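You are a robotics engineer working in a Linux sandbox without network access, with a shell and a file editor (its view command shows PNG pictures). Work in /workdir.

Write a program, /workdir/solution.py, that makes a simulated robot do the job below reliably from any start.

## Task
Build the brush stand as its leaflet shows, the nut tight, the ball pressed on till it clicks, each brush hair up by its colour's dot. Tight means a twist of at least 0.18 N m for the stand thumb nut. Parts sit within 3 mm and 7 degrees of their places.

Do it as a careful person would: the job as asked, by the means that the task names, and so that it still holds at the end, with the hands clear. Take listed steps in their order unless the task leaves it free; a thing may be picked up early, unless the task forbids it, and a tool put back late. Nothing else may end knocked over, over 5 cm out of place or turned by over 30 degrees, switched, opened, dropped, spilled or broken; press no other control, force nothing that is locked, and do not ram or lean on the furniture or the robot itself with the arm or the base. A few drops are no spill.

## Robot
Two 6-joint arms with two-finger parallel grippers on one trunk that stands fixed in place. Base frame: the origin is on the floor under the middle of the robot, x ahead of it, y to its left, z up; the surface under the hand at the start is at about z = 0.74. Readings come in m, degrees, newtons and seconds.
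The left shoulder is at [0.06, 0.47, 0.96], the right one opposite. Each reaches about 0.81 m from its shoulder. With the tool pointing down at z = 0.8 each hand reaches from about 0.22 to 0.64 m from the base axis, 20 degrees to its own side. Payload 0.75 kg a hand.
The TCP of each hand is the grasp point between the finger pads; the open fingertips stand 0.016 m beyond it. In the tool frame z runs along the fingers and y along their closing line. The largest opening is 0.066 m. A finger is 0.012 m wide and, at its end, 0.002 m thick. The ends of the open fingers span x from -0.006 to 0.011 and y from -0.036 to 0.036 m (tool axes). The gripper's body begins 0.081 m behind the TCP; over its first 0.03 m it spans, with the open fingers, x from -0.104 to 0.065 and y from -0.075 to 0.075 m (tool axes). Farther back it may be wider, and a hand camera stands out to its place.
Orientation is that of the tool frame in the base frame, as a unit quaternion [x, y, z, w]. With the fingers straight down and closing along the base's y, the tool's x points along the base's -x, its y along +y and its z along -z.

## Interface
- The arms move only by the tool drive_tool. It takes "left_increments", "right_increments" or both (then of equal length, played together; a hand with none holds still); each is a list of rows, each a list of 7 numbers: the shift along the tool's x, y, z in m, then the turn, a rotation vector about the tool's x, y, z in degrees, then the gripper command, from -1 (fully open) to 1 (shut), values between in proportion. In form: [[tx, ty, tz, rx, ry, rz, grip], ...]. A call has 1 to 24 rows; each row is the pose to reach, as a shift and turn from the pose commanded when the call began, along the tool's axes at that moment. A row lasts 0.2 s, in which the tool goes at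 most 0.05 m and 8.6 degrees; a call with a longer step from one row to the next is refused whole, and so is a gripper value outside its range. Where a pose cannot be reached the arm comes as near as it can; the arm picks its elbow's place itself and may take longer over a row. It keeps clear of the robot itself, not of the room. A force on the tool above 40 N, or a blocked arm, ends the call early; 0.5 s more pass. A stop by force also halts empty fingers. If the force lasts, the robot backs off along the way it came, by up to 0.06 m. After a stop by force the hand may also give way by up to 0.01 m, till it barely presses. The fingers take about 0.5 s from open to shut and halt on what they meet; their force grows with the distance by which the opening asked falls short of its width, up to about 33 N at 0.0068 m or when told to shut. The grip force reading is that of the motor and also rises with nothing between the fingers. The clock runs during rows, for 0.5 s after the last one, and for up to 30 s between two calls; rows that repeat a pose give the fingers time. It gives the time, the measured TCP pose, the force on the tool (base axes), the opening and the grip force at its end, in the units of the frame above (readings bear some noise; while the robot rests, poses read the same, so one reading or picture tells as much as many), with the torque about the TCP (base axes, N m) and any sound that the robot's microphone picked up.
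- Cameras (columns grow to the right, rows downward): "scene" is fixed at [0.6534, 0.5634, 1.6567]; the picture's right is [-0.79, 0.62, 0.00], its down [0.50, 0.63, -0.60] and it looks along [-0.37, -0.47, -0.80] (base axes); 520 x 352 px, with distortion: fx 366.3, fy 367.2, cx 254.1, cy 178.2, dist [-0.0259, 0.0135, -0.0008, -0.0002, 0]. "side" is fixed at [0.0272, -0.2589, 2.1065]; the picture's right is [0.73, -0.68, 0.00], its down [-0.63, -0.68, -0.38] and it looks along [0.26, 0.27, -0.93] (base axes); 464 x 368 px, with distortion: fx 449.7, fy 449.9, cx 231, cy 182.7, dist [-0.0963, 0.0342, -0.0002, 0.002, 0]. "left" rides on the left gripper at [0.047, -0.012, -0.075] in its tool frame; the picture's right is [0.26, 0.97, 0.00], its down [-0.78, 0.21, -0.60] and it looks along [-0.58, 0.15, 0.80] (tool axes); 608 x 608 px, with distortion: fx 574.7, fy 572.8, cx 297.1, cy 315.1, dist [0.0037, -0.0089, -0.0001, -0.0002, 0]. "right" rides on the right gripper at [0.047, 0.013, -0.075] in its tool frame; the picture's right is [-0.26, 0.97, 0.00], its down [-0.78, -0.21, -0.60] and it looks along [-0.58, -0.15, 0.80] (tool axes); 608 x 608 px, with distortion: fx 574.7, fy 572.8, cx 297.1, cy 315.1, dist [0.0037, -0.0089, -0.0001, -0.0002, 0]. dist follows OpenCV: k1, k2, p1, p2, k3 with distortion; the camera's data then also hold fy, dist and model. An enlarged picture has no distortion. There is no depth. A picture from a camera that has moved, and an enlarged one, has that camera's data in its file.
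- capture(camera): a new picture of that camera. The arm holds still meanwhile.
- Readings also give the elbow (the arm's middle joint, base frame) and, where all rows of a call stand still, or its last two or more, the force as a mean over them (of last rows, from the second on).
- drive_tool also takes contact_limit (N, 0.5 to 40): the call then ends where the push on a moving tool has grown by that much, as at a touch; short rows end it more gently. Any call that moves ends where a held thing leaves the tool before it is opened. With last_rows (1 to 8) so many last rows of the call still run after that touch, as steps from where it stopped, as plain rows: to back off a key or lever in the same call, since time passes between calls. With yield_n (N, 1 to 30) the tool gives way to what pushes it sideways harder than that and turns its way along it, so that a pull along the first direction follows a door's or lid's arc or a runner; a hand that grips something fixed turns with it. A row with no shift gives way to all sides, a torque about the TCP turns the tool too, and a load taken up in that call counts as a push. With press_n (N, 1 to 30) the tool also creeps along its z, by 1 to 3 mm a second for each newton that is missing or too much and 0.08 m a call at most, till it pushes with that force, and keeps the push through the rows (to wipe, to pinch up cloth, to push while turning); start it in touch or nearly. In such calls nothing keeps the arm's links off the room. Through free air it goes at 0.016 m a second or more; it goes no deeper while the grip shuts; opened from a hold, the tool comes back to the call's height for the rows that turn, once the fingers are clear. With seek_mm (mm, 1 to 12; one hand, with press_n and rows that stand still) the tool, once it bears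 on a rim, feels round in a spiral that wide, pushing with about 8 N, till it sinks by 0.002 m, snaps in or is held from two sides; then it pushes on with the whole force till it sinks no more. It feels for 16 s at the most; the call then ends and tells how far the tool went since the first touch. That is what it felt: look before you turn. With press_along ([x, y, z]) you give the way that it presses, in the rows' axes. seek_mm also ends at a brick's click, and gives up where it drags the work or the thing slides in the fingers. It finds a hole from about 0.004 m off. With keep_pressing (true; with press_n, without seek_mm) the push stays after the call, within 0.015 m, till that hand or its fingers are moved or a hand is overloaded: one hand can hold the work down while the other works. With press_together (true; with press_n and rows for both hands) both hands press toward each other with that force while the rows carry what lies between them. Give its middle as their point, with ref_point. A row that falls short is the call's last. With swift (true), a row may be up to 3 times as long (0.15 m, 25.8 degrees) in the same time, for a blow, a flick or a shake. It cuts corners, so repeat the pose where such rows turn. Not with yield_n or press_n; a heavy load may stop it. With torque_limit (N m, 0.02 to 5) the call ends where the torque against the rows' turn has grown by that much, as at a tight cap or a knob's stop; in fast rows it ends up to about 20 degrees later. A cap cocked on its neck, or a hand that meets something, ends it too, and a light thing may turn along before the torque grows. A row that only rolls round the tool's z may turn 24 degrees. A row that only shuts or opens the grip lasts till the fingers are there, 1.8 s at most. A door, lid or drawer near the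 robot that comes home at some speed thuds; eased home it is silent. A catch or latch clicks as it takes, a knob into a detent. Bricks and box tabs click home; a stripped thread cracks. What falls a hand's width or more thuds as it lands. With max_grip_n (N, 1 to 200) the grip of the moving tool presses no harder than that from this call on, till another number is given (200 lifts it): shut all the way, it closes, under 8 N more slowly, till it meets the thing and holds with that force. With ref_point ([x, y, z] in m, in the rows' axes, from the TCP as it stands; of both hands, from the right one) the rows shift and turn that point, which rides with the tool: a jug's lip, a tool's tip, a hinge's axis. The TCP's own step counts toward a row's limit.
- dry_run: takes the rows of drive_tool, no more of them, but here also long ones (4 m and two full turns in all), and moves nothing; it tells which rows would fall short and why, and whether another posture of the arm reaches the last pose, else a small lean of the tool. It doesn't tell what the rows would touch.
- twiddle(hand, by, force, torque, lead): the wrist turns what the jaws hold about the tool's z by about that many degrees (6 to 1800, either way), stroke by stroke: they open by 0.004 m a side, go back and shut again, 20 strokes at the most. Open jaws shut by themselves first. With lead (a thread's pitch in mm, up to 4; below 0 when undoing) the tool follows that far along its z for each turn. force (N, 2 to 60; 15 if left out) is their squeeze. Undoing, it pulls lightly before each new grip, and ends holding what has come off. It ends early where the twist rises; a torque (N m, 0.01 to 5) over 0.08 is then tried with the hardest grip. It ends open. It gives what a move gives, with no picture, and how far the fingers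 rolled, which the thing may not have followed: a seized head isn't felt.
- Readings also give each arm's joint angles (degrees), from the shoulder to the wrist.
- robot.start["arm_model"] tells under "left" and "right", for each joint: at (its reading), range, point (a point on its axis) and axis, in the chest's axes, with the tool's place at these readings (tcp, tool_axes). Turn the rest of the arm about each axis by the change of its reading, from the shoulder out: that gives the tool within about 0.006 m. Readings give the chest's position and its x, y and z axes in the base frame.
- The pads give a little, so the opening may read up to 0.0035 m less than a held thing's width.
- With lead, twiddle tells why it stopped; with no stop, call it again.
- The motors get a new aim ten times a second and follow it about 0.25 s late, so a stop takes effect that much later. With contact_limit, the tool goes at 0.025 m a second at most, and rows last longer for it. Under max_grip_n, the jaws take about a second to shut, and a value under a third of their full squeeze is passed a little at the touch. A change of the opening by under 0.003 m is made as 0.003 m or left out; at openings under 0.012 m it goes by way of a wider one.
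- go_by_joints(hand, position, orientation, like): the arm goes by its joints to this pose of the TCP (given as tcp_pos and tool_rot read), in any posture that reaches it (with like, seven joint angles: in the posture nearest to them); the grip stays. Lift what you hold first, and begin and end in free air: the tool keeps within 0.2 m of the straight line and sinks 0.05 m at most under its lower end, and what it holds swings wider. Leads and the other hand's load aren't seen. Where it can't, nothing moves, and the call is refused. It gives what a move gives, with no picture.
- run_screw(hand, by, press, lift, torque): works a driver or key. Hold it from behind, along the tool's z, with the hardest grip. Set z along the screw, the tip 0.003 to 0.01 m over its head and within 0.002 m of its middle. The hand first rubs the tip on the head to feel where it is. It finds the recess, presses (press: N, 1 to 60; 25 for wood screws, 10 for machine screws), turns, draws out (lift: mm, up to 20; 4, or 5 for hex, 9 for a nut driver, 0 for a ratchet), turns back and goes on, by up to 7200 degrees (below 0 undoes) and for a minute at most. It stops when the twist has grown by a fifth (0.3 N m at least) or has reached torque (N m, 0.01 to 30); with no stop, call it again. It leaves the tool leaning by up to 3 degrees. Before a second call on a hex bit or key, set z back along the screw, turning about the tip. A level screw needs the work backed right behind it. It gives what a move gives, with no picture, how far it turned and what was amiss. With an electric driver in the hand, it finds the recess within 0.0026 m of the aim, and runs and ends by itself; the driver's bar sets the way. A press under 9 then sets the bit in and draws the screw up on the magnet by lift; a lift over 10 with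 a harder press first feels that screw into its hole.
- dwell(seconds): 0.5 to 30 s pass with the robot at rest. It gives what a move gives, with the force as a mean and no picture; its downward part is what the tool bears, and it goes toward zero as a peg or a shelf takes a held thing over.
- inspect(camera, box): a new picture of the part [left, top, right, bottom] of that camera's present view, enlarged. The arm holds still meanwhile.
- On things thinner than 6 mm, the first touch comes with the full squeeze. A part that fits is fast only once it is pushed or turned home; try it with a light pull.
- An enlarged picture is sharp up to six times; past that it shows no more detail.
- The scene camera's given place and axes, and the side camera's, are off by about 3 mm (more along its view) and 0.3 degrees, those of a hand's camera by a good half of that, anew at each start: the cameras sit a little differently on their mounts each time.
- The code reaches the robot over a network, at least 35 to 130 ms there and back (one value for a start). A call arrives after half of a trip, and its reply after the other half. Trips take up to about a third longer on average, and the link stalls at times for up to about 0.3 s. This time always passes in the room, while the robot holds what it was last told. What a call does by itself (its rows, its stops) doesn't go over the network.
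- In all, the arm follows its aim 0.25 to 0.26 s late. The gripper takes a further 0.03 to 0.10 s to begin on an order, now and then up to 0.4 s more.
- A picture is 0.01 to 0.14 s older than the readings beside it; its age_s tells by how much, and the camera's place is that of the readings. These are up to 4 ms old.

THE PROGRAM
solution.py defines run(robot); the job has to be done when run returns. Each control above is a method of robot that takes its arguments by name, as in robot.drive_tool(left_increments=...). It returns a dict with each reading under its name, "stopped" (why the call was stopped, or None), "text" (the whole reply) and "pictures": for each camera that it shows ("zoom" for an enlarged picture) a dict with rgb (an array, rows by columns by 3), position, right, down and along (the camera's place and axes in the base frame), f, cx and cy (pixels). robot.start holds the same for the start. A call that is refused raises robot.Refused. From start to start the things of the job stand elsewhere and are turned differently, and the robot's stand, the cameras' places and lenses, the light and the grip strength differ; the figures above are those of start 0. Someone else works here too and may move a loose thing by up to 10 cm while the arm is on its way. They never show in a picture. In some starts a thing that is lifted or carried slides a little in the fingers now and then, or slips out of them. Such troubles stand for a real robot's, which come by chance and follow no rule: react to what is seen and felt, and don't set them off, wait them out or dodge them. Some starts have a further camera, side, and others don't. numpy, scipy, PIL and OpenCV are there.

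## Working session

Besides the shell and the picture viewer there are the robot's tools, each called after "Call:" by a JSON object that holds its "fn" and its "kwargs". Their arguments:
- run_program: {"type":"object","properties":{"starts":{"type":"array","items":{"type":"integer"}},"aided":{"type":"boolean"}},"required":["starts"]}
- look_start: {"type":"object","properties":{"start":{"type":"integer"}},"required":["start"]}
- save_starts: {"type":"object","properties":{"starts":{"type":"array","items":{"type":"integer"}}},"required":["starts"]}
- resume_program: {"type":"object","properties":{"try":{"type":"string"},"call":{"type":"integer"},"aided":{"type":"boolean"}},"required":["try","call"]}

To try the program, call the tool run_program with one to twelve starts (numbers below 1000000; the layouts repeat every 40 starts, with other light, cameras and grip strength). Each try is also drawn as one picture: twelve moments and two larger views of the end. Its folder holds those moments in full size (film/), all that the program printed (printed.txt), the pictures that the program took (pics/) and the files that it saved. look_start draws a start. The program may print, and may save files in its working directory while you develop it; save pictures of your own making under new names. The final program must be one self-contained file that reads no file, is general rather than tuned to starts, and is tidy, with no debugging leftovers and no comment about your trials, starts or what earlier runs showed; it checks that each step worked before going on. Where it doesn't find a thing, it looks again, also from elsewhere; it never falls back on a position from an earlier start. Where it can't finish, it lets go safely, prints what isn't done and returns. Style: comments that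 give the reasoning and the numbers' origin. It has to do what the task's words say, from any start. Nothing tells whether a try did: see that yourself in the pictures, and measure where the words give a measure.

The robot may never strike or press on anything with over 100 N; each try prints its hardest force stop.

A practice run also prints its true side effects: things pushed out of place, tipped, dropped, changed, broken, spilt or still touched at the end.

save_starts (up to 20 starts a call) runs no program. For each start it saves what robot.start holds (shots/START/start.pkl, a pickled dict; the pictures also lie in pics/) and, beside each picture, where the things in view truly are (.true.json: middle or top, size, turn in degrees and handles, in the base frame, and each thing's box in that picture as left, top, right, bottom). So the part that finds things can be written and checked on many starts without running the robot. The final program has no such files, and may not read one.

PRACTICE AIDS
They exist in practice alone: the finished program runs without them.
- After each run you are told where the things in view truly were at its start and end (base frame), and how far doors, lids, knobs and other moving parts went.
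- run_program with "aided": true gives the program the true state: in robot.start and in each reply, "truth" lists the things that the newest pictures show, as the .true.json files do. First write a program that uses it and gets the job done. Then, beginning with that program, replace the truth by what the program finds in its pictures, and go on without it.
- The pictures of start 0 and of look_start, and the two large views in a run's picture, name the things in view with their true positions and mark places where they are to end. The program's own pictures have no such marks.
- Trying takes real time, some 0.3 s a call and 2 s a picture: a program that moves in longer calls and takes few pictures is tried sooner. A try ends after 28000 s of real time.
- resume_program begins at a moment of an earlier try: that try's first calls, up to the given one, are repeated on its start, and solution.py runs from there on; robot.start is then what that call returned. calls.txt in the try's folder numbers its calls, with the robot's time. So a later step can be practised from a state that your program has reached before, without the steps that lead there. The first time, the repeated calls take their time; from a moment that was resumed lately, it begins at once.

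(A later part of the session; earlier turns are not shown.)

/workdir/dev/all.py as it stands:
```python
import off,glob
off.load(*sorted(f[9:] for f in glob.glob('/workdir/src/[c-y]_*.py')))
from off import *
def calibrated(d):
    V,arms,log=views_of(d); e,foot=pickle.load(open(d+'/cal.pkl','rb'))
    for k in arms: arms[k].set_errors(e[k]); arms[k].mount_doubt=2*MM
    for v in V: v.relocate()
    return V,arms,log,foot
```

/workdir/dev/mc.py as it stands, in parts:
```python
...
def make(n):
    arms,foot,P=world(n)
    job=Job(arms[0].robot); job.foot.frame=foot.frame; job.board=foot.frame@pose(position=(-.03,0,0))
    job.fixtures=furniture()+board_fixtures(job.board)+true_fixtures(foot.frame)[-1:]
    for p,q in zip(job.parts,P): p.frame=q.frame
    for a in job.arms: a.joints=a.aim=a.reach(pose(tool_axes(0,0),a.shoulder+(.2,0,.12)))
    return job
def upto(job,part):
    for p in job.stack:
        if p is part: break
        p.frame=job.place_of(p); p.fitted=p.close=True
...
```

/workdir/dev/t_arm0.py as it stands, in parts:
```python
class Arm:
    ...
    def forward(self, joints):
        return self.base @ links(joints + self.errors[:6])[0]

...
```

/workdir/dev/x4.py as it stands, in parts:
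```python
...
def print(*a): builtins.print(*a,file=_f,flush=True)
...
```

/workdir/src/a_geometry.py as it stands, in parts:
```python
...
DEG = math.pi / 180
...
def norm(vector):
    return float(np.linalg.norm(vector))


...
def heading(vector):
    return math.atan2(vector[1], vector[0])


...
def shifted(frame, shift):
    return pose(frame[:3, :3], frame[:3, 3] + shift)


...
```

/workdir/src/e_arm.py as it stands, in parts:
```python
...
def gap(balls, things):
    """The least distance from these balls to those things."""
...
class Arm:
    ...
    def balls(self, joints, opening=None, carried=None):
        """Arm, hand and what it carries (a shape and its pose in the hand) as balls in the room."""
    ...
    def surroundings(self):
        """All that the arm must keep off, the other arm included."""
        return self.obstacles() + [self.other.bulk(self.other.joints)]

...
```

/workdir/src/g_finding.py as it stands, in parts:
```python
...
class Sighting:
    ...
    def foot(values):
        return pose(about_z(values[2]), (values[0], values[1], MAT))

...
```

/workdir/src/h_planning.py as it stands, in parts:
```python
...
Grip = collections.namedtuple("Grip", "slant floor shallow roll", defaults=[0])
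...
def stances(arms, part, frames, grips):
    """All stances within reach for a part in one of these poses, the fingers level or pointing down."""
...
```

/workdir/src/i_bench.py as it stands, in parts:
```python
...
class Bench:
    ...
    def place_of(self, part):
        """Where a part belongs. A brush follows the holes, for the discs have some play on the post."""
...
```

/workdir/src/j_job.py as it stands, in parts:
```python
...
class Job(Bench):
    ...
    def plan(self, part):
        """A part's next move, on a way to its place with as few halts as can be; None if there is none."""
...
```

```bash
cd /workdir && sed -n 1,260p src/j_job.py
```

```text
# ---------------------------------------------------------------------------
# The job
# ---------------------------------------------------------------------------

class Job(Bench):
    def __init__(self, robot):
        super().__init__(robot)
        self.tight = self.clicked = False
        # A picture in which next to nothing is found can leave a fit without a solution.
        self.mishaps = (Trouble, robot.Refused, ValueError, cv2.error)
        self.taken_from = None

    # -- planning a move

    def free_poses(self, part, rotation):
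        """A few poses of a part, so turned, with 3 cm of room round it on the board; those handiest for both arms first."""
        spots, frame = apply(self.board, grid(BOARD_SIDES, 15 * MM).reshape(-1, 3)), resting(part.shape, rotation, 0 * Z)
        points = spots[:, None] + apply(frame, part.shape.skin[::5])
        room = (np.divide(BOARD_SIDES, 2) - abs(apply(inverse(self.board), points)[..., :2])).min(2) + 15 * MM
        for thing in self.others(part):
            if not isinstance(thing.shape, Slab):
                room = np.minimum(room, thing.shape.distance(apply(inverse(thing.frame), points)))
        chosen = []
        for spot in sorted(spots[room.min(1) > 30 * MM],
                           key=lambda spot: sum((norm(spot - arm.shoulder) - 0.45) ** 2 for arm in self.arms)):
            if len(chosen) < 6 and all(norm(spot - other) > 0.08 for other in chosen):
                chosen.append(spot)
        return [shifted(frame, spot) for spot in chosen]

    def halts(self, part, lean):
        """Poses with this lean in which a part can be put down for a while."""
        if part.slender and not lean:
            return [shifted(self.place_of(brush), part.drop * Z) for brush in self.brushes if self.guide.fitted and brush is not part]
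        # Left leaning sideways or towards the robot, it is easy to take again from its top end.
        return [frame for azimuth in ((90, 180, 270) if lean else (0,))
                for frame in self.free_poses(part, about_z(azimuth * DEG) @ about_y(lean))]

    def move_home(self, part, frames):
        """The two stances of a move from one of these poses to the part's place; None if no grip suits both."""
        seat = shifted(self.place_of(part), part.drop * Z)
        for shallow in (False, True):
            grips = [Grip(slant, part.floor, shallow) for slant in part.slants]
            if move := best_move(stances(self.arms, part, frames, grips), stances(self.arms, part, [seat], grips)):
                return move
        return None

    def move_to_halt(self, part, frames, leans, suits):
        """The same for a move to a halt that suits. For that any slant will do, and other places along the part."""
        offsets = (0, -33, 32, -63) if part.slender else (0,) if part is self.ball else (0, -3, 3)
        unsuited = []
        for offset, shallow in [(0, False)] + [(offset, True) for offset in offsets]:
            grips = [Grip(slant, part.floor + offset * MM, shallow) for slant in range(-170, 180, 10)]
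            starts = [start for start in stances(self.arms, part, frames, grips) if start.crowding < math.inf]
            for lean in leans if starts else ():
                ends = stances(self.arms, part, self.halts(part, lean), sorted({start.grip for start in starts}))
                while move := best_move(starts, [end for end in ends if end.frame.tobytes() not in unsuited]):
                    if suits(move[1].frame):
                        return move
                    unsuited.append(move[1].frame.tobytes())
        return None

    def plan(self, part):
        """A part's next move, on a way to its place with as few halts as can be; None if there is none."""
        def by_one_halt(frames):
            return self.move_to_halt(part, frames, part.rests if part.slender else [0], lambda frame: self.move_home(part, [frame]))

        if not self.move_home(part, [shifted(self.place_of(part), part.drop * Z)]):
            return None
        frames = part.either_way()
        # The lean of a nut or ball is known well enough only when it stands on its flat.
        direct = part not in (self.nut, self.ball) or part.axis[2] > 0.94
        move = direct and self.move_home(part, frames) or by_one_halt(frames)
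        if move or part.slender:
            return move
        return (self.move_to_halt(part, frames, part.rests[1:], lambda frame: by_one_halt([frame]))
                or self.any_move(part, lambda frame: True))

    def any_move(self, part, suits):
        """A move to a halt that suits, however the part then lies. Failing that, a mere start: the halt is left open."""
        move = self.move_to_halt(part, part.either_way(), part.rests, suits)
        if not (move or part.slender or part.keyed) and (start := last_resort(self.arms, part)):
            return [start]
        return move

    @contextlib.contextmanager
    def supposing(self, frames):
        """For planning: as if these parts were in these poses."""
        real = {part: part.frame for part in frames}
        try:
            for part in frames:
                part.frame = frames[part]
            yield
        finally:
            for part in real:
                part.frame = real[part]

    def blockers(self, part):
        """A move that a part would have without some of the others, and those others."""
        def without(others):
            with self.supposing({other: shifted(other.frame, -Z) for other in others}):
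                return self.plan(part)

        blockers = [other for other in self.others(part) if other in self.parts and (other.slender or not other.fitted)]
        move = without(blockers)
        for other in sorted(blockers, key=lambda other: (not other.slender, -norm(other.middle - part.middle))) if move else ():
            rest = [thing for thing in blockers if thing is not other]
            if better := (without(rest) if any(stance.needs(other, other.frame) for stance in move) else move):
                move, blockers = better, rest
        if not (move and blockers):
            raise Trouble(f"no grip reaches the {part.name}")
        return move, blockers

    def stance_at(self, part, slants, swing_by=0.0, shallow=False):
        """The best stance at a fitted part from which the hand can also turn so far either way about the post."""
        def free(stance, angle):
            path = stance.arm.arc(stance.joints, self.foot.middle, angle)
            return (len(path) >= abs(angle) / (6 * DEG) and strain([stance.joints, *path]) < 3
                    and all(gap(stance.arm.balls(joints, stance.opening), strangers) > 10 * MM for joints in path))

        strangers = [thing for thing in self.others(part) if not thing.close]
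        for stance in sorted(stances(self.arms, part, [part.frame], [Grip(slant, part.floor, shallow) for slant in slants]),
                             key=lambda stance: stance.strain + 0.03 * abs(stance.grip.slant - slants[0])):
            if stance.crowding < math.inf and free(stance, swing_by) and free(stance, -swing_by):
                return stance
        raise Trouble(f"no grip reaches the {part.name}")

    # -- picking and placing

    def approach(self, stance):
        """Put the open fingers round a part, looking twice on the way in."""
        arm, part = stance.arm, stance.part
        part.frame, part.doubtful = stance.frame, True
        arm.other.park()
        arm.open(stance.opening + 10 * MM)
        arm.travel(stance.behind)
        views = [arm.look()]
        self.measure(part, views, 8 * MM)
        moved = difference(part.frame @ stance.hold, stance.frame @ stance.hold)
        if norm(moved[:3]) > 6 * MM or norm(moved[3:]) > 10 * DEG:
            raise Trouble(f"the {part.name} has been moved")
        arm.open(stance.opening)
        arm.slide(behind(part.frame @ stance.hold, 14 * MM), 7 * MM)
        views.append(arm.look())
        self.measure(part, views, 2 * MM)
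        arm.move_to(part.frame @ stance.hold)

    def pick(self, start):
        arm, part = start.arm, start.part
        self.approach(start)
        if start.grip.shallow:
            arm.follow([arm.aim], push=2.5)
        arm.shut()
        if not arm.holds(part):
            raise Trouble(f"the fingers missed the {part.name}")
        # The pads have drawn its axis into the plane between them; of a ball held askew, only the middle.
        held = inverse(arm.tool) @ part.frame
        pinch = apply(start.hold, (FINGER_MIDDLE, 0, FINGER_TIP - PINCH)) * Z
        axis = held[:3, 2] * (1, part is self.ball and start.grip.roll != 0, 1)
        held = pose(swing(held[:3, 2], axis) @ held[:3, :3], apply(held, pinch) * (1, 0, 1))
        arm.load, arm.in_hand, self.taken_from = part, held @ pose(position=-pinch), start.frame
        part.taken = True
        arm.move_by(start.lift * Z, 7 * MM)

    def post_watcher(self, end, tip):
        """Have the other arm look on from the side, for a hand's own camera can't see a brush's tip."""
        arm, side = end.arm, (end.frame @ end.hold)[:3, 1]
        room = [arm.bulk(joints) for joints in (end.above, end.joints, end.behind)]
        arm.other.open()
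        arm.other.travel(vantage(arm.other, [tip + rise * Z for rise in (5 * MM, 30 * MM, 60 * MM)], self.obstacles() + room[:1],
                                 lambda direction: 3 * (1 - abs(direction @ side)) + 2 * abs(direction[2] + 0.45), room))

    def views_of(self, arm, part, point):
        """A picture by the working hand and, of a brush, one by the arm that looks on."""
        return [arm.look()] + ([arm.other.look_closely(point + 30 * MM * Z, 80 * MM)] if part.slender else [])

    def hover(self, end, goal):
        """Bring the load to a pose by eye; the pose as it was met is returned."""
        arm, part = end.arm, end.part
        at_stand = norm((goal - self.foot.frame)[:2, 3]) < 0.05
        # The rod's chamfer takes in a bore from 1.4 mm off, and the holes a brush's tip from 3 mm.
        tolerance = 1.5 * MM if part.slender else 0.9 * MM if at_stand else 4 * MM
        for _ in range(4):
            part.frame = arm.tool @ arm.in_hand
            views = self.views_of(arm, part, goal[:3, 3])
            self.watch(arm, views)
            # To make up for more than this, the hand would leave the room that was planned for it.
            if between(arm.in_hand[:3, 2], end.hold[2, :3]) > 14 * DEG:
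                raise Trouble(f"the {part.name} has swivelled in the fingers")
            seen = shifted(goal, self.stand_shift(views[-1])) if at_stand else goal
            miss = difference(seen, part.frame)
            if norm(miss[:2]) < 1.2 * tolerance and abs(miss[2]) < 3 * MM and norm(miss[3:]) < 2.5 * DEG:
                break
            arm.home_in(seen, tolerance)
        return seen

    def lower(self, arm, height):
        """Lower the load to a height. False if it sticks on the way.

        The arm gives by about 1 mm a newton, so its lag behind the aim tells of a touch far better than the force does.
        """
        free, wiggles = difference(arm.tool, arm.aimed)[2], 0
        for _ in range(50):
            left = (arm.tool @ arm.in_hand)[2, 3] - height
            lag = difference(arm.tool, arm.aimed)[2] - free
            if left < 1.2 * MM and lag > 1.5 * MM or left < -1 * MM:
                return True
            wiggles = wiggles + 1 if lag > 3 * MM else 0
            if wiggles > 6:
                break
            if wiggles:
                arm.wiggle(min(wiggles, 3) * 0.8 * MM)
            else:
                arm.move_by(-min(8 * MM, left + 3 * MM - lag) * Z, 4 * MM, rest=0)
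        return False

    def place(self, end, azimuth):
        """Carry the load, held from this azimuth, to its end stance, lower it there, let go and look at it."""
        arm, part = end.arm, end.part
        # The part may be turned about its axis to suit the grip at this end.
        goal = end.frame @ pose(about_z((end.azimuth - azimuth) * DEG))
        lift = headroom(part, goal, self.obstacles()) * Z
        arm.travel(end.above)
        if part.slender:
            self.post_watcher(end, goal[:3, 3] + lift)
        for _ in range(3):
            above = self.hover(end, shifted(goal, lift))
            if self.lower(arm, above[2, 3] - lift[2]):
                break
            arm.move_by((above[2, 3] + 8 * MM - (arm.aimed @ arm.in_hand)[2, 3]) * Z)
        else:
            raise Trouble(f"the {part.name} sticks on its way down")
        self.let_go(arm, end.opening)
        self.measure(part, self.views_of(arm, part, goal[:3, 3] + lift + 30 * MM * Z), 4 * MM)

    def let_go(self, arm, opening):
        if part := arm.load:
            part.frame = arm.tool @ arm.in_hand
            if not arm.holds(part):
                part.frame = resting(part.shape, part.frame[:3, :3], ground(part.middle, self.obstacles()))
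        arm.load = None
        arm.open(opening)
        arm.slide(behind(arm.aimed, BACK_OFF), 8 * MM)

    def in_place(self, part):
        seat = self.place_of(part)
        miss = part.middle - apply(seat, part.shape.middle)
        lean = min(between(frame[:3, 2], Z) for frame in part.either_way())
        return norm(miss[:2]) < (6 if part.slender else 3) * MM and -3 * MM < miss[2] < part.drop + 2.5 * MM and lean < 7 * DEG

    def carry(self, start, end=None):
        with wary_of(start):
            self.pick(start)
        if end:
            with wary_of(end):
                self.place(end, start.azimuth)
        else:
            self.put_down(start.arm)

    def put_down(self, arm):
        """Put a load down as it now sits in the hand, back where it was or at any halt."""
```

```bash
cd /workdir && sed -n 261,510p src/j_job.py; cat src/z_run.py; cat dev/mc.py dev/mc3.py dev/full.py
```

```text
        part = arm.load
        arm.other.park()
        azimuth, grip = grip_of(arm.in_hand)
        choices = [self.halts(part, lean) for lean in (*part.rests, between((arm.tool @ arm.in_hand)[:3, 2], Z))]
        # A small part is better off upright in the open than as it lay.
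        choices.insert(0 if part.slender or part.keyed else len(choices), [self.taken_from])
        for frames in choices:
            for end in sorted(stances([arm], part, frames, [grip]), key=lambda end: end.strain):
                if end.crowding < math.inf:
                    with wary_of(end):
                        self.place(end, azimuth)
                    return
        raise Trouble(f"there is no place for the {part.name}")

    def set_aside(self, part, wanted):
        """Put a part where it is out of the way of the wanted move."""
        def suits(frame):
            return not any(stance.needs(part, frame) for stance in wanted)

        if part.doubtful:
            self.locate(part)
        if not suits(part.frame):
            if not (move := self.any_move(part, suits)):
                raise Trouble(f"the {part.name} is in the way")
            part.fitted = False
            self.carry(*move)

    def bring_forward(self, part):
        """Move a part out from behind the post, if the stand will bar the way to it by the time of its turn."""
        def handy(frame):
            with self.supposing({other: self.place_of(other) for other in self.stack[:self.stack.index(part)]} | {part: frame}):
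                return len(self.plan(part) or ()) == 2

        if part.frame is not None and not handy(part.frame):
            self.locate(part)
            if not handy(part.frame) and (move := self.any_move(part, handy)):
                self.carry(*move)

    def fit(self, part, make_way=True):
        """Bring a part to its place, by way of halts if need be. If it may not make way for itself, it may have to wait."""
        if self.foot_doubtful:
            self.locate_stand()
        part.fitted = False
        for _ in range(6):
            if part.doubtful or part.frame is None:
                self.locate(part)
            if not self.in_place(part):
                if move := self.plan(part):
                    self.carry(*move)
                elif not make_way:
                    return
                else:
                    move, blockers = self.blockers(part)
                    if not any([self.persist(self.set_aside, other, move, tries=2) for other in blockers]):
                        break
            if self.in_place(part):
                part.fitted, part.doubtful = True, False
                if not part.slender:
                    self.centre(part)
                return
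        raise Trouble(f"the {part.name} does not get to its place")

    # -- the nut and the ball

    def stroke(self, arm, angle, pieces=1):
        """Grip, turn about the post, open and turn back. The greatest twist read on the way is returned."""
        back, twists = [arm.aim], []
        arm.shut()
        for _ in range(pieces):
            back += (path := arm.arc(arm.aim, self.foot.middle, angle / pieces))
            arm.follow(path, rest=0)
            twists.append(arm.twist)
        arm.open(self.nut.width + 10 * MM)
        arm.follow(back[-2::-1])
        return max(twists)

    def follow_nut(self, arm, grip, doubt=(1e-5, 1e-5, 2 * MM)):
        """See where the strokes have dragged the stand and how high the nut is on it, and go to this grip on the nut."""
        view = arm.look()
        fit = self.fit_disc(self.guide, [view], 3 * MM)
        if fit.support < 0.35:
            raise Trouble("the stand has moved")
        self.move_stand(shifted(self.foot.frame, (fit.frame - self.guide.frame)[:3, 3]))
        self.guide.frame = fit.frame
        self.centre(self.guide)
        self.measure(self.nut, [view], 2 * MM, doubt)
        arm.slide(shifted(grip, self.nut.frame[:3, 3]))

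    def run_down(self, arm):
        """Turn the nut in long strokes to within a millimetre of the washer; its 5.6 turns take 24 of them."""
        arm.follow(arm.arc(arm.aim, self.foot.middle, 42 * DEG))
        grip = shifted(arm.aimed, -self.nut.frame[:3, 3] - 0.5 * MM * Z)
        # The first picture fixes where the rod is as seen from here, so that the others give the nut's height.
        self.follow_nut(arm, grip, (2 * MM, 2 * MM, 1e-5))
        for _ in range(36):
            height = (self.nut.frame - self.place_of(self.nut))[2, 3]
            if height < 1 * MM or self.stroke(arm, -84 * DEG) > TIGHT and height < 2 * MM:
                return
            self.follow_nut(arm, grip)
        raise Trouble("the nut does not run down its thread")

    def tighten(self):
        """Screw the nut down. The arms can't point straight down at the post, so the hand swings round it.

        The full grip slips on the nut at 0.2 to 0.3 N m, which makes it a torque wrench. The twist
        is read at rest, when it has already eased by a fifth, so a reading of TIGHT is on the safe side.
        """
        self.nut.doubtful = True
        self.fit(self.nut)
        stance = self.stance_at(self.nut, self.nut.slants, 42 * DEG)
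        arm, firm = stance.arm, 0
        self.approach(stance)
        self.run_down(arm)
        # A long slip would walk the fingers off the nut, so the last strokes are short.
        # The swing to where they begin shows what the joints' friction alone reads as.
        arm.follow(arm.arc(arm.aim, self.foot.middle, -24 * DEG))
        friction, grip = max(arm.twist, 0), shifted(arm.aimed, -self.nut.frame[:3, 3])
        for _ in range(36):
            self.follow_nut(arm, grip)
            firm += self.stroke(arm, -36 * DEG, 3) - friction >= TIGHT
            if firm == 5:
                break
        self.tight = firm > 1
        self.let_go(arm, stance.opening)
        self.nut.frame = self.place_of(self.nut)
        self.foot_doubtful = True
        if not self.tight:
            raise Trouble("the nut does not read as tight")

    def true_up(self):
        """Tightening drags the discs round as far as their play goes; turn the holes back over the dots."""
        for tries_left in (2, 1, 0):
            self.locate_stand()
            skew = wrap(heading(self.guide.frame[:, 0]) - heading(self.foot.frame[:, 0]), 45 * DEG)
            if abs(skew) < 1.5 * DEG or not tries_left:
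                return
            # Only nearly level fingers fit between the disc and the nut's rim.
            stance = self.stance_at(self.guide, (75, 72), 12 * DEG, shallow=True)
            self.approach(stance)
            # The clamped discs creep after the fingers by about 1.3 degrees a stroke; the nut stays.
            for _ in range(round(abs(skew) / (1.3 * DEG))):
                self.stroke(stance.arm, -math.copysign(9 * DEG, skew))
            self.let_go(stance.arm, stance.opening)
            self.centre(self.guide)

    def press_ball(self):
        """Press with the shut fingertips on the ball's top, for between the pads it slips at 10 N."""
        stance = self.stance_at(self.ball, self.ball.slants[1:])
        arm = stance.arm
        top = apply(self.place_of(self.ball), (self.ball.shape.height + self.ball.drop) * Z)
        touch = pose((stance.frame @ stance.hold)[:3, :3], top) @ pose(position=(-FINGER_MIDDLE - 5 * MM, 0, -FINGER_TIP))
        arm.other.park()
        arm.travel(stance.above)
        arm.slide(shifted(touch, 12 * MM * Z))
        arm.shut()
        arm.slide(shifted(touch, 6 * MM * Z))
        arm.move_to(touch)
        # Push fits take up to 25 N, the joints' friction some more, and the robot stops at 40 N.
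        for push in range(7, 36, 4):
            if not any(arm.heard_snap for arm in self.arms):
                arm.follow([arm.aim], push=push)
        self.clicked = any(arm.heard_snap for arm in self.arms)
        arm.move_by(12 * MM * Z)
        self.let_go(arm, stance.opening)
        self.measure(self.ball, [arm.look()], 2 * MM)
        self.centre(self.ball)
        if not self.clicked:
            raise Trouble("the ball does not click")

    def review(self):
        """Look the stand over; a brush that doesn't show where it was left has to be found and fitted again."""
        self.locate_stand()
        views = self.views_round([apply(self.foot.frame, ROD_TOP * Z)], 0.1, [])
        for brush in self.brushes:
            if brush.fitted and likeness(brush, brush.frame, views, self.others(brush)) < 0.3:
                brush.fitted, brush.doubtful = False, True

    # -- keeping going

    def lift_clear(self, arm):
        arm.move_by(headroom(arm.load, arm.tool @ arm.in_hand, self.obstacles()) * Z)

    def set_down_below(self, arm):
        lowest = apply(arm.tool @ arm.in_hand, arm.load.shape.skin)[:, 2].min()
        arm.move_by((TABLE - lowest) * Z, contact_limit=6)

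    def recover(self):
        """Put back what a hand holds, and get the hands clear."""
        for arm in self.arms:
            arm.read(self.robot.dwell(seconds=1.0))
            if self.board is not None and gap(arm.balls(arm.joints, carried=arm.carried), self.stand()) < 25 * MM:
                self.foot_doubtful = True
            for way_out in (self.lift_clear, self.put_down) * 3 + (self.set_down_below,):
                if arm.load and arm.holds(arm.load):
                    with contextlib.suppress(*self.mishaps):
                        way_out(arm)
            with contextlib.suppress(*self.mishaps):
                if arm.load or gap(arm.balls(arm.joints), self.obstacles()) < 15 * MM:
                    self.let_go(arm, arm.load.width + 8 * MM if arm.load else arm.opening + 8 * MM * (arm.grip == 1))

    def persist(self, step, *arguments, tries=6):
        """Do a step; after a trouble, look again and begin it anew. False if it never works."""
        for attempt in range(tries):
            try:
                if attempt == 2 and self.board is not None:
                    # Something else may have been moved into the way.
                    self.take_stock()
                step(*arguments)
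                return True
            except self.mishaps as trouble:
                self.trouble = trouble
                self.recover()
        print(f"Gave up: {self.trouble}.")
        return False

    def fit_brushes(self):
        # The racks are on the right, so the holes far from that arm are filled while the near ones are still empty.
        shoulder = self.arms[1].shoulder
        for make_way in (False, True, True, True):
            loose = [brush for brush in self.brushes if not brush.fitted]
            for brush in sorted(loose, key=lambda brush: -norm(self.place_of(brush)[:3, 3] - shoulder)):
                self.persist(self.fit, brush, make_way, tries=3)
            if loose:
                self.persist(self.review, tries=2)

    def build(self):
        if not self.persist(self.survey, tries=3):
            return
        for part in self.stack[3:]:
            self.persist(self.bring_forward, part, tries=2)
        if not all(self.persist(self.fit, part) for part in self.stack[:-1]):
            return
        self.persist(self.tighten, tries=4)
        self.persist(self.true_up, tries=2)
        if self.persist(self.fit, self.ball):
            self.persist(self.press_ball, tries=2)
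        self.persist(self.locate_stand, tries=2)
        self.fit_brushes()
        for arm in self.arms:
            self.persist(arm.park, tries=2)

    def undone(self):
        return ([f"the {part.name} is not in its place" for part in self.parts if not part.fitted]
                + ["the nut is not tight"] * (not self.tight) + ["the ball has not clicked"] * (not self.clicked))


def run(robot):
    job = Job(robot)
    job.build()
    print("Not done: " + "; ".join(job.undone()) + "." if job.undone() else "The brush stand is built.")
"""planning without a robot: job=make(n)"""
from p1 import *
def make(n):
    arms,foot,P=world(n)
    job=Job(arms[0].robot); job.foot.frame=foot.frame; job.board=foot.frame@pose(position=(-.03,0,0))
    job.fixtures=furniture()+board_fixtures(job.board)+true_fixtures(foot.frame)[-1:]
    for p,q in zip(job.parts,P): p.frame=q.frame
    for a in job.arms: a.joints=a.aim=a.reach(pose(tool_axes(0,0),a.shoulder+(.2,0,.12)))
    return job
def upto(job,part):
    for p in job.stack:
        if p is part: break
        p.frame=job.place_of(p); p.fitted=p.close=True
def scatter(job,p,rng,lean,box):
    p.frame=None; O=job.others()
    while 1:
        spot=ground(job.foot.frame[:3,3]+rng.uniform(*box),O); fr=resting(p.shape,about_z(rng.uniform(0,6.28))@about_y(lean),spot)
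        if spot[2]<MAT+.001 and gap(np.pad(apply(fr,p.shape.skin),((0,0),(0,1))),O)>-.0003: p.frame=fr; return
def down(job,a):
    arm,p=a.arm,a.part; h=inverse(a.hold); keep=dict(arm.__dict__); got=[]
    if p is not job.ball: h=centred(p.shape,swing(h[:3,2],h[:3,2]*(1,0,1))@h[:3,:3],apply(h,p.shape.middle)*(1,0,1))
    arm.load,arm.in_hand,arm.joints,arm.reported=p,h,a.joints,arm.nominal(a.joints); arm.other.park=lambda:0; job.place=lambda e,az:got.append(e); job.taken_from=p.frame
    try: job.put_down(arm)
    except Trouble: got=[None]
    arm.__dict__.update(keep); return got[0]
def solve(job,p):
    out=[]
    def do(a,b=None):
        if b is None:
            b=down(job,a); out.append('LAST%.0f/%.0f'%(np.arcsin(a.hold[2,1])/DEG,a.strain+a.crowding))
            if b is None: return out.append('NODOWN')
        q=a.part; q.frame=b.frame; out.append('%s%s%d%s%s>%.0f'%('' if q is p else q.name[:3]+':',a.arm.side[0],a.grip.slant,'s'*a.grip.shallow,'@%.0f'%(a.grip.floor*1e3)*bool(a.grip.floor!=q.floor),between(q.axis,Z)/DEG))
    for k in range(6):
        if m:=job.plan(p): do(*m)
        else:
            try: m,B=job.blockers(p)
            except Trouble: return out+['FAIL']
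            n=len(out); out.append('[%s]'%','.join(b.name[:3] for b in B))
            for b in B:
                if mm:=job.any_move(b,lambda f: not any(s.needs(b,f) for s in m)): b.fitted=False; do(*mm)
            if len(out)==n+1: return out+['FAIL']
        if job.in_place(p): p.fitted=True; return out
    return out+['LOOP']
if __name__=='__main__':
    name,N=sys.argv[1],int(sys.argv[2]); rng=np.random.default_rng(1); ok=0
    for i in range(N):
        n=rng.integers(40); job=make(n); p=rng.choice([p for p in job.parts if name in p.name]); upto(job,p)
        lean=float(sys.argv[3])*DEG if len(sys.argv)>3 else rng.choice(p.rests)
        if p.slender:
            for b in sorted(job.brushes,key=lambda b:-norm(job.place_of(b)[:3,3]-job.arms[1].shoulder)):
                if b is p: break
                b.frame=job.place_of(b); b.fitted=True
        scatter(job,p,rng,lean,((-.2,-.42,0),(.12,.1,0)) if p.slender else ((-.22,-.15,0),(.16,.35,0)))
        at=((p.middle-job.foot.frame[:3,3])*1e3).round().astype(int)[:2]; az=heading(p.axis)/DEG; t=time.time(); r=solve(job,p); good=r[-1] not in('FAIL','LOOP'); ok+=good
        if not good or len(r)>1: print(n,p.name[:6],at,'lean %.0f az %.0f'%(lean/DEG,az),*r,'%.0fs'%(time.time()-t),flush=True)
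    print(name,ok,'of',N)
"""the brush phase, with routes, without a robot"""
from mc import *
def go(arm,j,log,what):
    t=time.time(); r=arm.route(j); dt=time.time()-t
    if r is None: log.append('NOROUTE:'+what)
    elif dt>4: log.append('slow%.0f:%s'%(dt,what))
    arm.joints=arm.aim=j
for n in eval(sys.argv[1]):
    job=make(n); upto(job,None); log=[]; t0=time.time()
    for a in job.arms: a.travel=lambda j,a=a:go(a,j,log,'travel'); a.open=lambda *x,a=a:setattr(a,'opening',x[0] if x else .066)
    def carry(a,b):
        A,p=a.arm,a.part; A.other.park(); A.open(a.opening+.01); go(A,a.behind,log,'in'); A.open(.009); A.joints=a.above; A.load,A.in_hand=p,inverse(a.hold)
        go(A,b.above,log,'carry'); goal=b.frame
        try: job.post_watcher(b,goal[:3,3]+headroom(p,goal,job.obstacles())*Z)
        except Trouble: log.append('NOWATCH')
        A.load=None; A.open(b.opening); A.joints=b.behind; p.frame=shifted(b.frame,-p.drop*Z*(b.frame[2,2]>.9))
        log.append('%s:%s%d%s%s'%(p.name[:3],A.side[0],a.grip.slant,'s'*a.grip.shallow,'' if job.in_place(p) else 'H' if p.axis[2]>.9 else 'LIE')+'!%.0f'%max(a.strain,b.strain)*bool(max(a.strain,b.strain)>4))
    job.carry=carry; job.locate=lambda p:0; job.recover=job.take_stock=job.review=lambda:0
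    job.fit_brushes()
    print(n,'%.0fs'%(time.time()-t0),*log,*['LEFT '+b.name for b in job.brushes if not b.fitted],flush=True)
def main(robot):
    job=Job(robot); job.build(); say('UNDONE',job.undone()); print(len(job.undone()),'undone')
```

```bash
cd /workdir && cat dev/p1.py dev/t_dbg.py dev/ed.py; free -m; nproc; time ./py dev/mc3.py '[0,2,4]'
```

```text
from all import *
import off; off.load('dev/t_truth.py'); from off import *
def world(n):
    st=pickle.load(open(f'/workdir/shots/{n}/start.pkl','rb')); T={}
    for f in glob.glob(f'/workdir/shots/{n}/pics/*.true.json'):
        j=json.load(open(f)); j=j if isinstance(j,list) else j.get('things',j)
        for t in j: T[t['name']]=t
    t=T['brush stand foot']; foot=Thing('foot',foot_shape(),pose(about_z((t['yaw']+90)*DEG),(*t['centre'][:2],MAT)),True)
    P=stack_parts()+brush_parts()
    for p in P:
        t=[t for k,t in T.items() if p.name.replace(' brush','-handled') in k]
        if t: p.frame=true_frame(p,t[0],0)
    board=foot.frame@pose(position=(-.03,0,0))
    for c,h in zip('yellow white red purple blue orange black green'.split(),rack_holes(board)): P[8+COLOURS.index(c)].frame=pose(position=h)
    fx=furniture()+board_fixtures(board)+true_fixtures(foot.frame)[-1:]
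    class R: start=st; Refused=KeyError
    arms=[Arm(R,s,lambda:[foot,*fx,*[p for p in P if p.frame is not None]]) for s in('left','right')]
    arms[0].other,arms[1].other=arms[::-1]
    return arms,foot,P
if __name__=='__main__':
  for n in sys.argv[1:]:
    arms,foot,P=world(n); out=[]; t0=time.time()
    for p in P[:8]: p.frame=foot.frame@p.seat
    todo=sorted(P[8:],key=lambda b:-norm((foot.frame@b.seat)[:3,3]-arms[1].shoulder))
    while todo:
        for b in todo:
            r=best_move(stances(arms,b,[b.frame],b.slants),stances(arms,b,[shifted(foot.frame@b.seat,b.drop*Z)],b.slants))
            if r: break
        else: out.append('STUCK '+' '.join(b.name[:3] for b in todo)); break
        todo.remove(b); b.frame=foot.frame@b.seat; out.append('%s:%s%d/%.0f/%.0f'%(b.name[:3],r[0].arm.side[0],r[0].slant,max(s.strain for s in r),max(s.crowding for s in r)))
    print(n,'%.2f'%norm((foot.frame[:3,3]-arms[1].shoulder)[:2]),'%.0fs'%(time.time()-t0),*out,flush=True)
_N=[0]
def show(v,shape,fr,text='',others=()):
    im=v.rgb.copy()
    for c in cv2.findContours(v.free,1,1)[0]: cv2.polylines(im,[c],True,(0,160,255),1)
    if shape is not None and fr is not None:
        P,px,n=v.outline(shape,fr,others)
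        if len(px):
            o,c=edge_offsets(v,px,n,2)
            for u,oo,cc in zip(px,o,c): cv2.circle(im,(int(u[0]*16),int(u[1]*16)),28,(0,255,0) if cc>0 and abs(oo)<1 else (255,0,255),-1,cv2.LINE_AA,4)
    text='%d %s'%(v.call,text)
    cv2.putText(im,text,(8,30),0,1,(0,0,0),5);cv2.putText(im,text,(8,30),0,1,(255,255,0),2)
    cv2.imwrite('dbg_%04d_%s.jpg'%(v.call,text.split()[1]),cv2.resize(im,(608,608))[...,::-1],[1,80])
def state(job):
    return dict(n=Log.n,foot=job.foot.frame,job={k:getattr(job,k) for k in('board','tight','clicked','foot_doubtful')},fix=[(t.name,t.shape.half*2,t.frame,t.close,t.paint) for t in job.fixtures],
        parts=[dict(frame=p.frame,fitted=p.fitted,close=p.close,doubtful=p.doubtful) for p in job.parts],
        arms=[dict({k:getattr(a,k) for k in('errors','mount','mount_doubt','gains','grip','in_hand','command','aim','trend','command_known','heard_snap','joints','reported','opening')},load=a.load and job.parts.index(a.load)) for a in job.arms])
def set_state(job,st):
    job.foot.frame=st['foot']; job.fixtures=[Thing(n,Block(s),f,c,p) for n,s,f,c,p in st['fix']]; job.__dict__.update(st['job'])
    for p,s in zip(job.parts,st['parts']): p.__dict__.update(s)
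    for a,s in zip(job.arms,st['arms']):
        a.__dict__.update(s); a.set_errors(a.errors); a.load=None if s['load'] is None else job.parts[s['load']]
def restore(robot,run,n):
    """the job as it was on entering the first traced method at call n of that run"""
    log=pickle.load(open('/workdir/runs/%s/log.pkl'%run,'rb'))
    robot.start=dict(robot.start,**{k:log[0][2][k] for k in('chest position','arm_model')}); 
    robot.start['pictures']={c:dict(p,rgb=np.zeros((608,608,3),np.uint8)) for c,p in log[0][2]['pictures'].items()}
    robot.log[0]=('start',{},robot.strip(robot.start))
    job=Job(robot); set_state(job,[l[1]['state'] for l in log if l[0]=='note' and l[1].get('state',{}).get('n')==n][0]); return job
_F=[]; _fit=Fit.__init__
def _f(s,shape,guess,views,doubt,others=(),**k): _fit(s,shape,guess,views,doubt,others,**k); s.args=(shape,views,others); _F.append(s)
Fit.__init__=_f
_view=View.__init__
def _v(s,p,a): _view(s,p,a); s.call=Log.n
View.__init__=_v
_T={}
def vs_truth(job,p,frame):
    for l in job.robot.log[-12:]:
        for t in l[2].get('truth') or (): _T[t['name']]=t
    t=[t for k,t in _T.items() if p.name.replace(' brush','-handled') in k]; f=_T.get('brush stand foot')
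    if frame is None: return 'None'
    own='lean %.0f'%(between(frame[:3,2],Z)/DEG)+(' yaw %.1f'%(wrap(heading(frame[:,0]),90*DEG)/DEG) if p.keyed else '')
    if not t or not f: return own+' at %s'%((apply(frame,p.shape.middle)-job.foot.frame[:3,3])*1e3).round().astype(int).tolist()
    o=(job.foot.frame[:3,3]-f['centre'])*(1,1,0)
    return 'err %s %s/T%s'%(((apply(frame,p.shape.middle)-o-t[0]['centre'])*1e3).round(1).tolist(),own,t[0]['tilt'])+(',%.0f'%wrap(t[0]['yaw'],90) if p.keyed else '')
def trace(cls,name,after=None,note=True):
    old=getattr(cls,name)
    def new(s,*a,**k):
        if note: s.robot.note(name=name,args=[getattr(x,'name',None) or getattr(getattr(x,'part',None),'name',None) or getattr(x,'side',None) or ([v.call for v in x] if isinstance(x,list) and isinstance(x[0],View) else None) for x in a],state=state(s))
        _F.clear(); t=time.process_time(); n=Log.n; before=[x.in_hand for x in getattr(s,'arms',())]
        try: r=old(s,*a,**k)
        except (Trouble,ValueError,cv2.error) as e:
            if not isinstance(e,Trouble) and not hasattr(e,'told'):
                import traceback; say('EXCEPTION',traceback.format_exc()[-600:])
            if not hasattr(e,'told'):
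                e.told=1; say('TROUBLE in',name,':',e,[round(f.support,2) for f in _F[-3:]])
                if _F and name in('measure','watch','stand_shift'):
                    f=max(_F,key=lambda f:f.hits); [show(v,f.args[0],f.frame,'BAD '+name,f.args[2]) for v in f.args[1]]
            raise
        if after: after(s,r,*a,**k,cpu=time.process_time()-t,n=Log.n-n,before=before)
        return r
    setattr(cls,name,new)
def _the(frame): return [f for f in _F if np.allclose(f.frame[:3,:3],frame[:3,:3],atol=1e-9)][-1]
def _m(s,r,part,views,*a,**k):
    f=_the(part.frame); say('  measure %.2f/%d'%(f.support,f.count),vs_truth(s,part,f.frame),'h %.1f'%((f.frame-s.place_of(part))[2,3]*1e3)); [show(v,part.shape,f.frame,'measure %.2f'%f.support,f.args[2]) for v in views[-1-(views[0].arm is not views[-1].arm):]]
def _w(s,r,arm,views,before,**k):
    f=_the(arm.load.frame); d=difference(arm.in_hand,before[s.arms.index(arm)])
    say('  watch %.2f/%d'%(f.support,f.count),'SLID' if f is not _F[0] else '',(d[:3]*1e3).round(1),(d[3:]/DEG).round(1),vs_truth(s,arm.load,f.frame)); [show(v,arm.load.shape,f.frame,'watch %.2f'%f.support,f.args[2]) for v in views]
def _s(s,r,view,**k): f=_F[-1]; say('  stand %.2f/%d'%(f.support,f.count),(r*1e3).round(1))
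def _c(s,r,part,cpu,n,**k):
    if n: f=_F[-1] if not r else _the(part.frame); say(' confirm',part.name,r,'%.2f'%f.support,vs_truth(s,part,f.frame),'cpu %.0f'%cpu); [show(v,part.shape,f.frame,'confirm',f.args[2]) for v in f.args[1]]
def _p(s,r,part,cpu,**k):
    if r is None: return say('NO PLAN',part.name,'cpu %.0f'%cpu)
    if len(r)==1: return say('PLAN LAST RESORT',part.name,r[0].arm.side,'askew %.2f strain %.1f crowd %.1f cpu %.0f'%(r[0].hold[2,1],r[0].strain,r[0].crowding,cpu))
    a,b=r; say('PLAN',part.name,a.arm.side,'slant',a.grip.slant,'shallow'*a.grip.shallow,'floor %.0f'%(a.grip.floor*1e3)*(a.grip.floor!=part.floor),'strain %.1f %.1f crowd %.1f %.1f'%(a.strain,b.strain,a.crowding,b.crowding),'' if norm((b.frame-s.place_of(part))[:2,3])<.005 else 'HALT %s lean %.0f'%(b.frame[:2,3].round(3),between(b.frame[:3,2],Z)/DEG),'cpu %.0f'%cpu)
def _find(s,r,parts,views,*a,cpu,**k): say('FIND cpu %.0f'%cpu,'missing',[p.name for p in parts if p.frame is None],[(p.name,vs_truth(s,p,p.frame)) for p in parts if len(parts)==1])
trace(Job,'measure',_m); trace(Job,'watch',_w); trace(Job,'stand_shift',_s); trace(Job,'confirm',_c); trace(Job,'plan',_p); trace(Job,'find',_find)
trace(Job,'pick',lambda s,r,st,**k: say('  picked %.1f'%(st.arm.opening*1e3),[l[2][st.arm.side+'_finger_force'] for l in s.robot.log[-1:]]))
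trace(Job,'lower',lambda s,r,arm,h,n,**k: say('  lower',r,n,'calls','%.1f'%(((arm.tool@arm.in_hand)[2,3]-h)*1e3),(difference(arm.tool@arm.in_hand,s.place_of(arm.load))[:2]*1e3).round(1)))
trace(Job,'stroke',lambda s,r,*a,**k: say('  stroke %.2f'%r),False)
trace(Arm,'home_in',lambda s,r,g,t,n,**k: say('  home_in',n//2,(difference(g,s.tool@s.in_hand)[:3]*1e3).round(1)),False)
trace(Arm,'wiggle',lambda s,r,*a,**k: say('  wiggle'),False)
trace(Arm,'travel',None,False)
trace(Job,'locate_stand',lambda s,r,**k: say(' locate_stand %.2f'%_F[-1].support,s.foot.frame[:2,3]*1e3))
trace(Job,'survey',lambda s,r,**k: say('survey',s.foot.frame[:2,3]*1e3))
trace(Job,'locate_stand',lambda s,r,**k: say('holes',[vs_truth(s,p,p.frame) for p in(s.sockets,s.guide)],'%.1f'%(heading(s.foot.frame[:,0])/DEG)))
for _n in('fit','tighten','true_up','press_ball','recover','take_stock','review'): trace(Job,_n,lambda s,r,*a,_n=_n,**k: say('DONE',_n,*[p.name for p in a[:1]]))
for _n in('place','approach','locate','hover','let_go','post_watcher','stance_at','put_down'): trace(Job,_n)
def sub(f,a,b,n=1):
    f=P(f); s=open(f).read(); assert s.count(a)>=1,(f,a); open(f,'w').write(s.replace(a,b) if n==0 else s.replace(a,b,n))
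def cut(f,a,b,new):
    f=P(f); s=open(f).read(); i=s.index(a); j=s.index(b,i+1) if b else len(s); open(f,'w').write(s[:i]+new+s[j:])
def P(f):
    import glob
    return glob.glob('/workdir/src/%s_*.py'%f)[0] if len(f)==1 else '/workdir/'+f
               total        used        free      shared  buff/cache   available
Mem:            3984         326        3002          13         885        3657
Swap:              0           0           0
2
0 19s bla:r55 whi:r45 pur:l65 red:r35 blu:r45 ora:r45 gre:r45 yel:r45
2 41s bla:l55 NOROUTE:in slow6:carry whi:r65 pur:l45 red:l55 blu:r55 ora:r55 gre:r45 yel:r45
4 16s bla:r45 whi:r35 pur:r45 red:r35 blu:r45 ora:r45 gre:r45 yel:r45
real	1m17.185s
user	1m16.174s
sys	0m0.210s
```

```bash
cd /workdir && cat > /tmp/w1.py <<'E'
from mc import *
n=int(sys.argv[1]); job=make(n); upto(job,None)
order=sorted(job.brushes,key=lambda b:-norm(job.place_of(b)[:3,3]-job.arms[1].shoulder))
for b in order:
    if 'white' in b.name: break
    b.frame=job.place_of(b); b.fitted=True
a,e=job.plan(b); A=a.arm
print('foot',job.foot.frame[:3,3],heading(job.foot.frame[:,0])/DEG,'brush',b.frame[:3,3],a.grip,a.strain,a.crowding,e.strain,e.crowding,a.opening)
for nm,j in(('joints',a.joints),('behind',a.behind),('above',a.above)):
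    for op in (a.opening,a.opening+.01):
        B=A.balls(j,op); g=sorted((round(gap(B,[t])*1e3,1),t.name) for t in A.surroundings())[:3]
        print(nm,(j/DEG).round(),op,g, A.forward(j)[:3,3].round(3),A.forward(j)[:3,2].round(2))
print('end',(e.joints/DEG).round())
# alternatives
for sl in b.slants:
    g=[Grip(sl,b.floor,False)]
    S=stances(job.arms,b,[b.frame],g); E=stances(job.arms,b,[shifted(job.place_of(b),b.drop*Z)],g)
    for arm in job.arms:
        s=sorted((round(x.strain*.5+x.crowding,1),x.azimuth) for x in S if x.arm is arm and x.crowding<99)[:4]; t=sorted((round(x.strain+x.crowding,1),x.azimuth) for x in E if x.arm is arm and x.crowding<99)[:4]
        print(sl,arm.side,s,t)
E
./py /tmp/w1.py 2 | sed 's/np.float64//g'
```

```text
foot [0.471 0.104 0.752] 0.0 brush [ 0.471  -0.1795  0.752 ] Grip(slant=65, floor=0.108, shallow=False, roll=0) 0.44202402269096 1.5960805525291184 0.8113769527817851 1.0637539493537465 0.024
joints [  14.   34.  103.   81.   63. -131.] 0.024 [((5.6), 'yellow brush'), ((7.0), 'white brush'), ((16.3), 'blue brush')] [ 0.471 -0.187  0.874] [-0.    0.91 -0.42]
joints [  14.   34.  103.   81.   63. -131.] 0.034 [((5.6), 'yellow brush'), ((12.0), 'white brush'), ((16.3), 'blue brush')] [ 0.471 -0.187  0.874] [-0.    0.91 -0.42]
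behind [   8.   30.  105.   77.   67. -130.] 0.024 [((7.8), 'yellow brush'), ((31.3), 'white brush'), ((53.9), 'blue brush')] [ 0.471 -0.228  0.893] [-0.    0.91 -0.42]
behind [   8.   30.  105.   77.   67. -130.] 0.034 [((12.8), 'yellow brush'), ((33.3), 'white brush'), ((53.6), 'blue brush')] [ 0.471 -0.228  0.893] [-0.    0.91 -0.42]
above [  14.   27.  102.   78.   64. -123.] 0.024 [((8.4), 'white brush'), ((9.6), 'yellow brush'), ((30.2), 'blue brush')] [ 0.471 -0.187  0.926] [ 0.    0.91 -0.42]
above [  14.   27.  102.   78.   64. -123.] 0.034 [((13.4), 'white brush'), ((14.6), 'yellow brush'), ((30.2), 'blue brush')] [ 0.471 -0.187  0.926] [ 0.    0.91 -0.42]
end [ 47.  53.  54.  65.  23. -73.]
45 left [] [((3.3), 40), ((3.4), 30), ((3.5), 40), ((3.7), 30)]
45 right [((3.6), 140)] []
35 left [] [((4.5), 40), ((4.8), 40)]
35 right [((2.6), 350), ((2.6), 350), ((3.2), 150)] []
55 left [] [((2.5), 30), ((2.5), 40), ((2.7), 30), ((2.7), 40)]
55 right [((3.5), 140)] [((2.3), 60), ((2.5), 70), ((2.6), 50), ((2.9), 60)]
65 left [] [((2.1), 40), ((2.2), 30), ((2.2), 30), ((2.2), 40)]
65 right [((1.8), 90), ((1.8), 90)] [((1.9), 70), ((2.1), 70), ((2.1), 80), ((2.3), 80)]
78 left [] [((2.7), 250), ((2.7), 250), ((3.0), 240), ((8.7), 240)]
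78 right [((1.3), 90), ((1.4), 90), ((3.7), 130)] [((3.5), 90), ((3.5), 90)]
88 left [] [((2.7), 250), ((2.8), 250), ((7.6), 240)]
88 right [((1.3), 90), ((1.4), 90)] []
```

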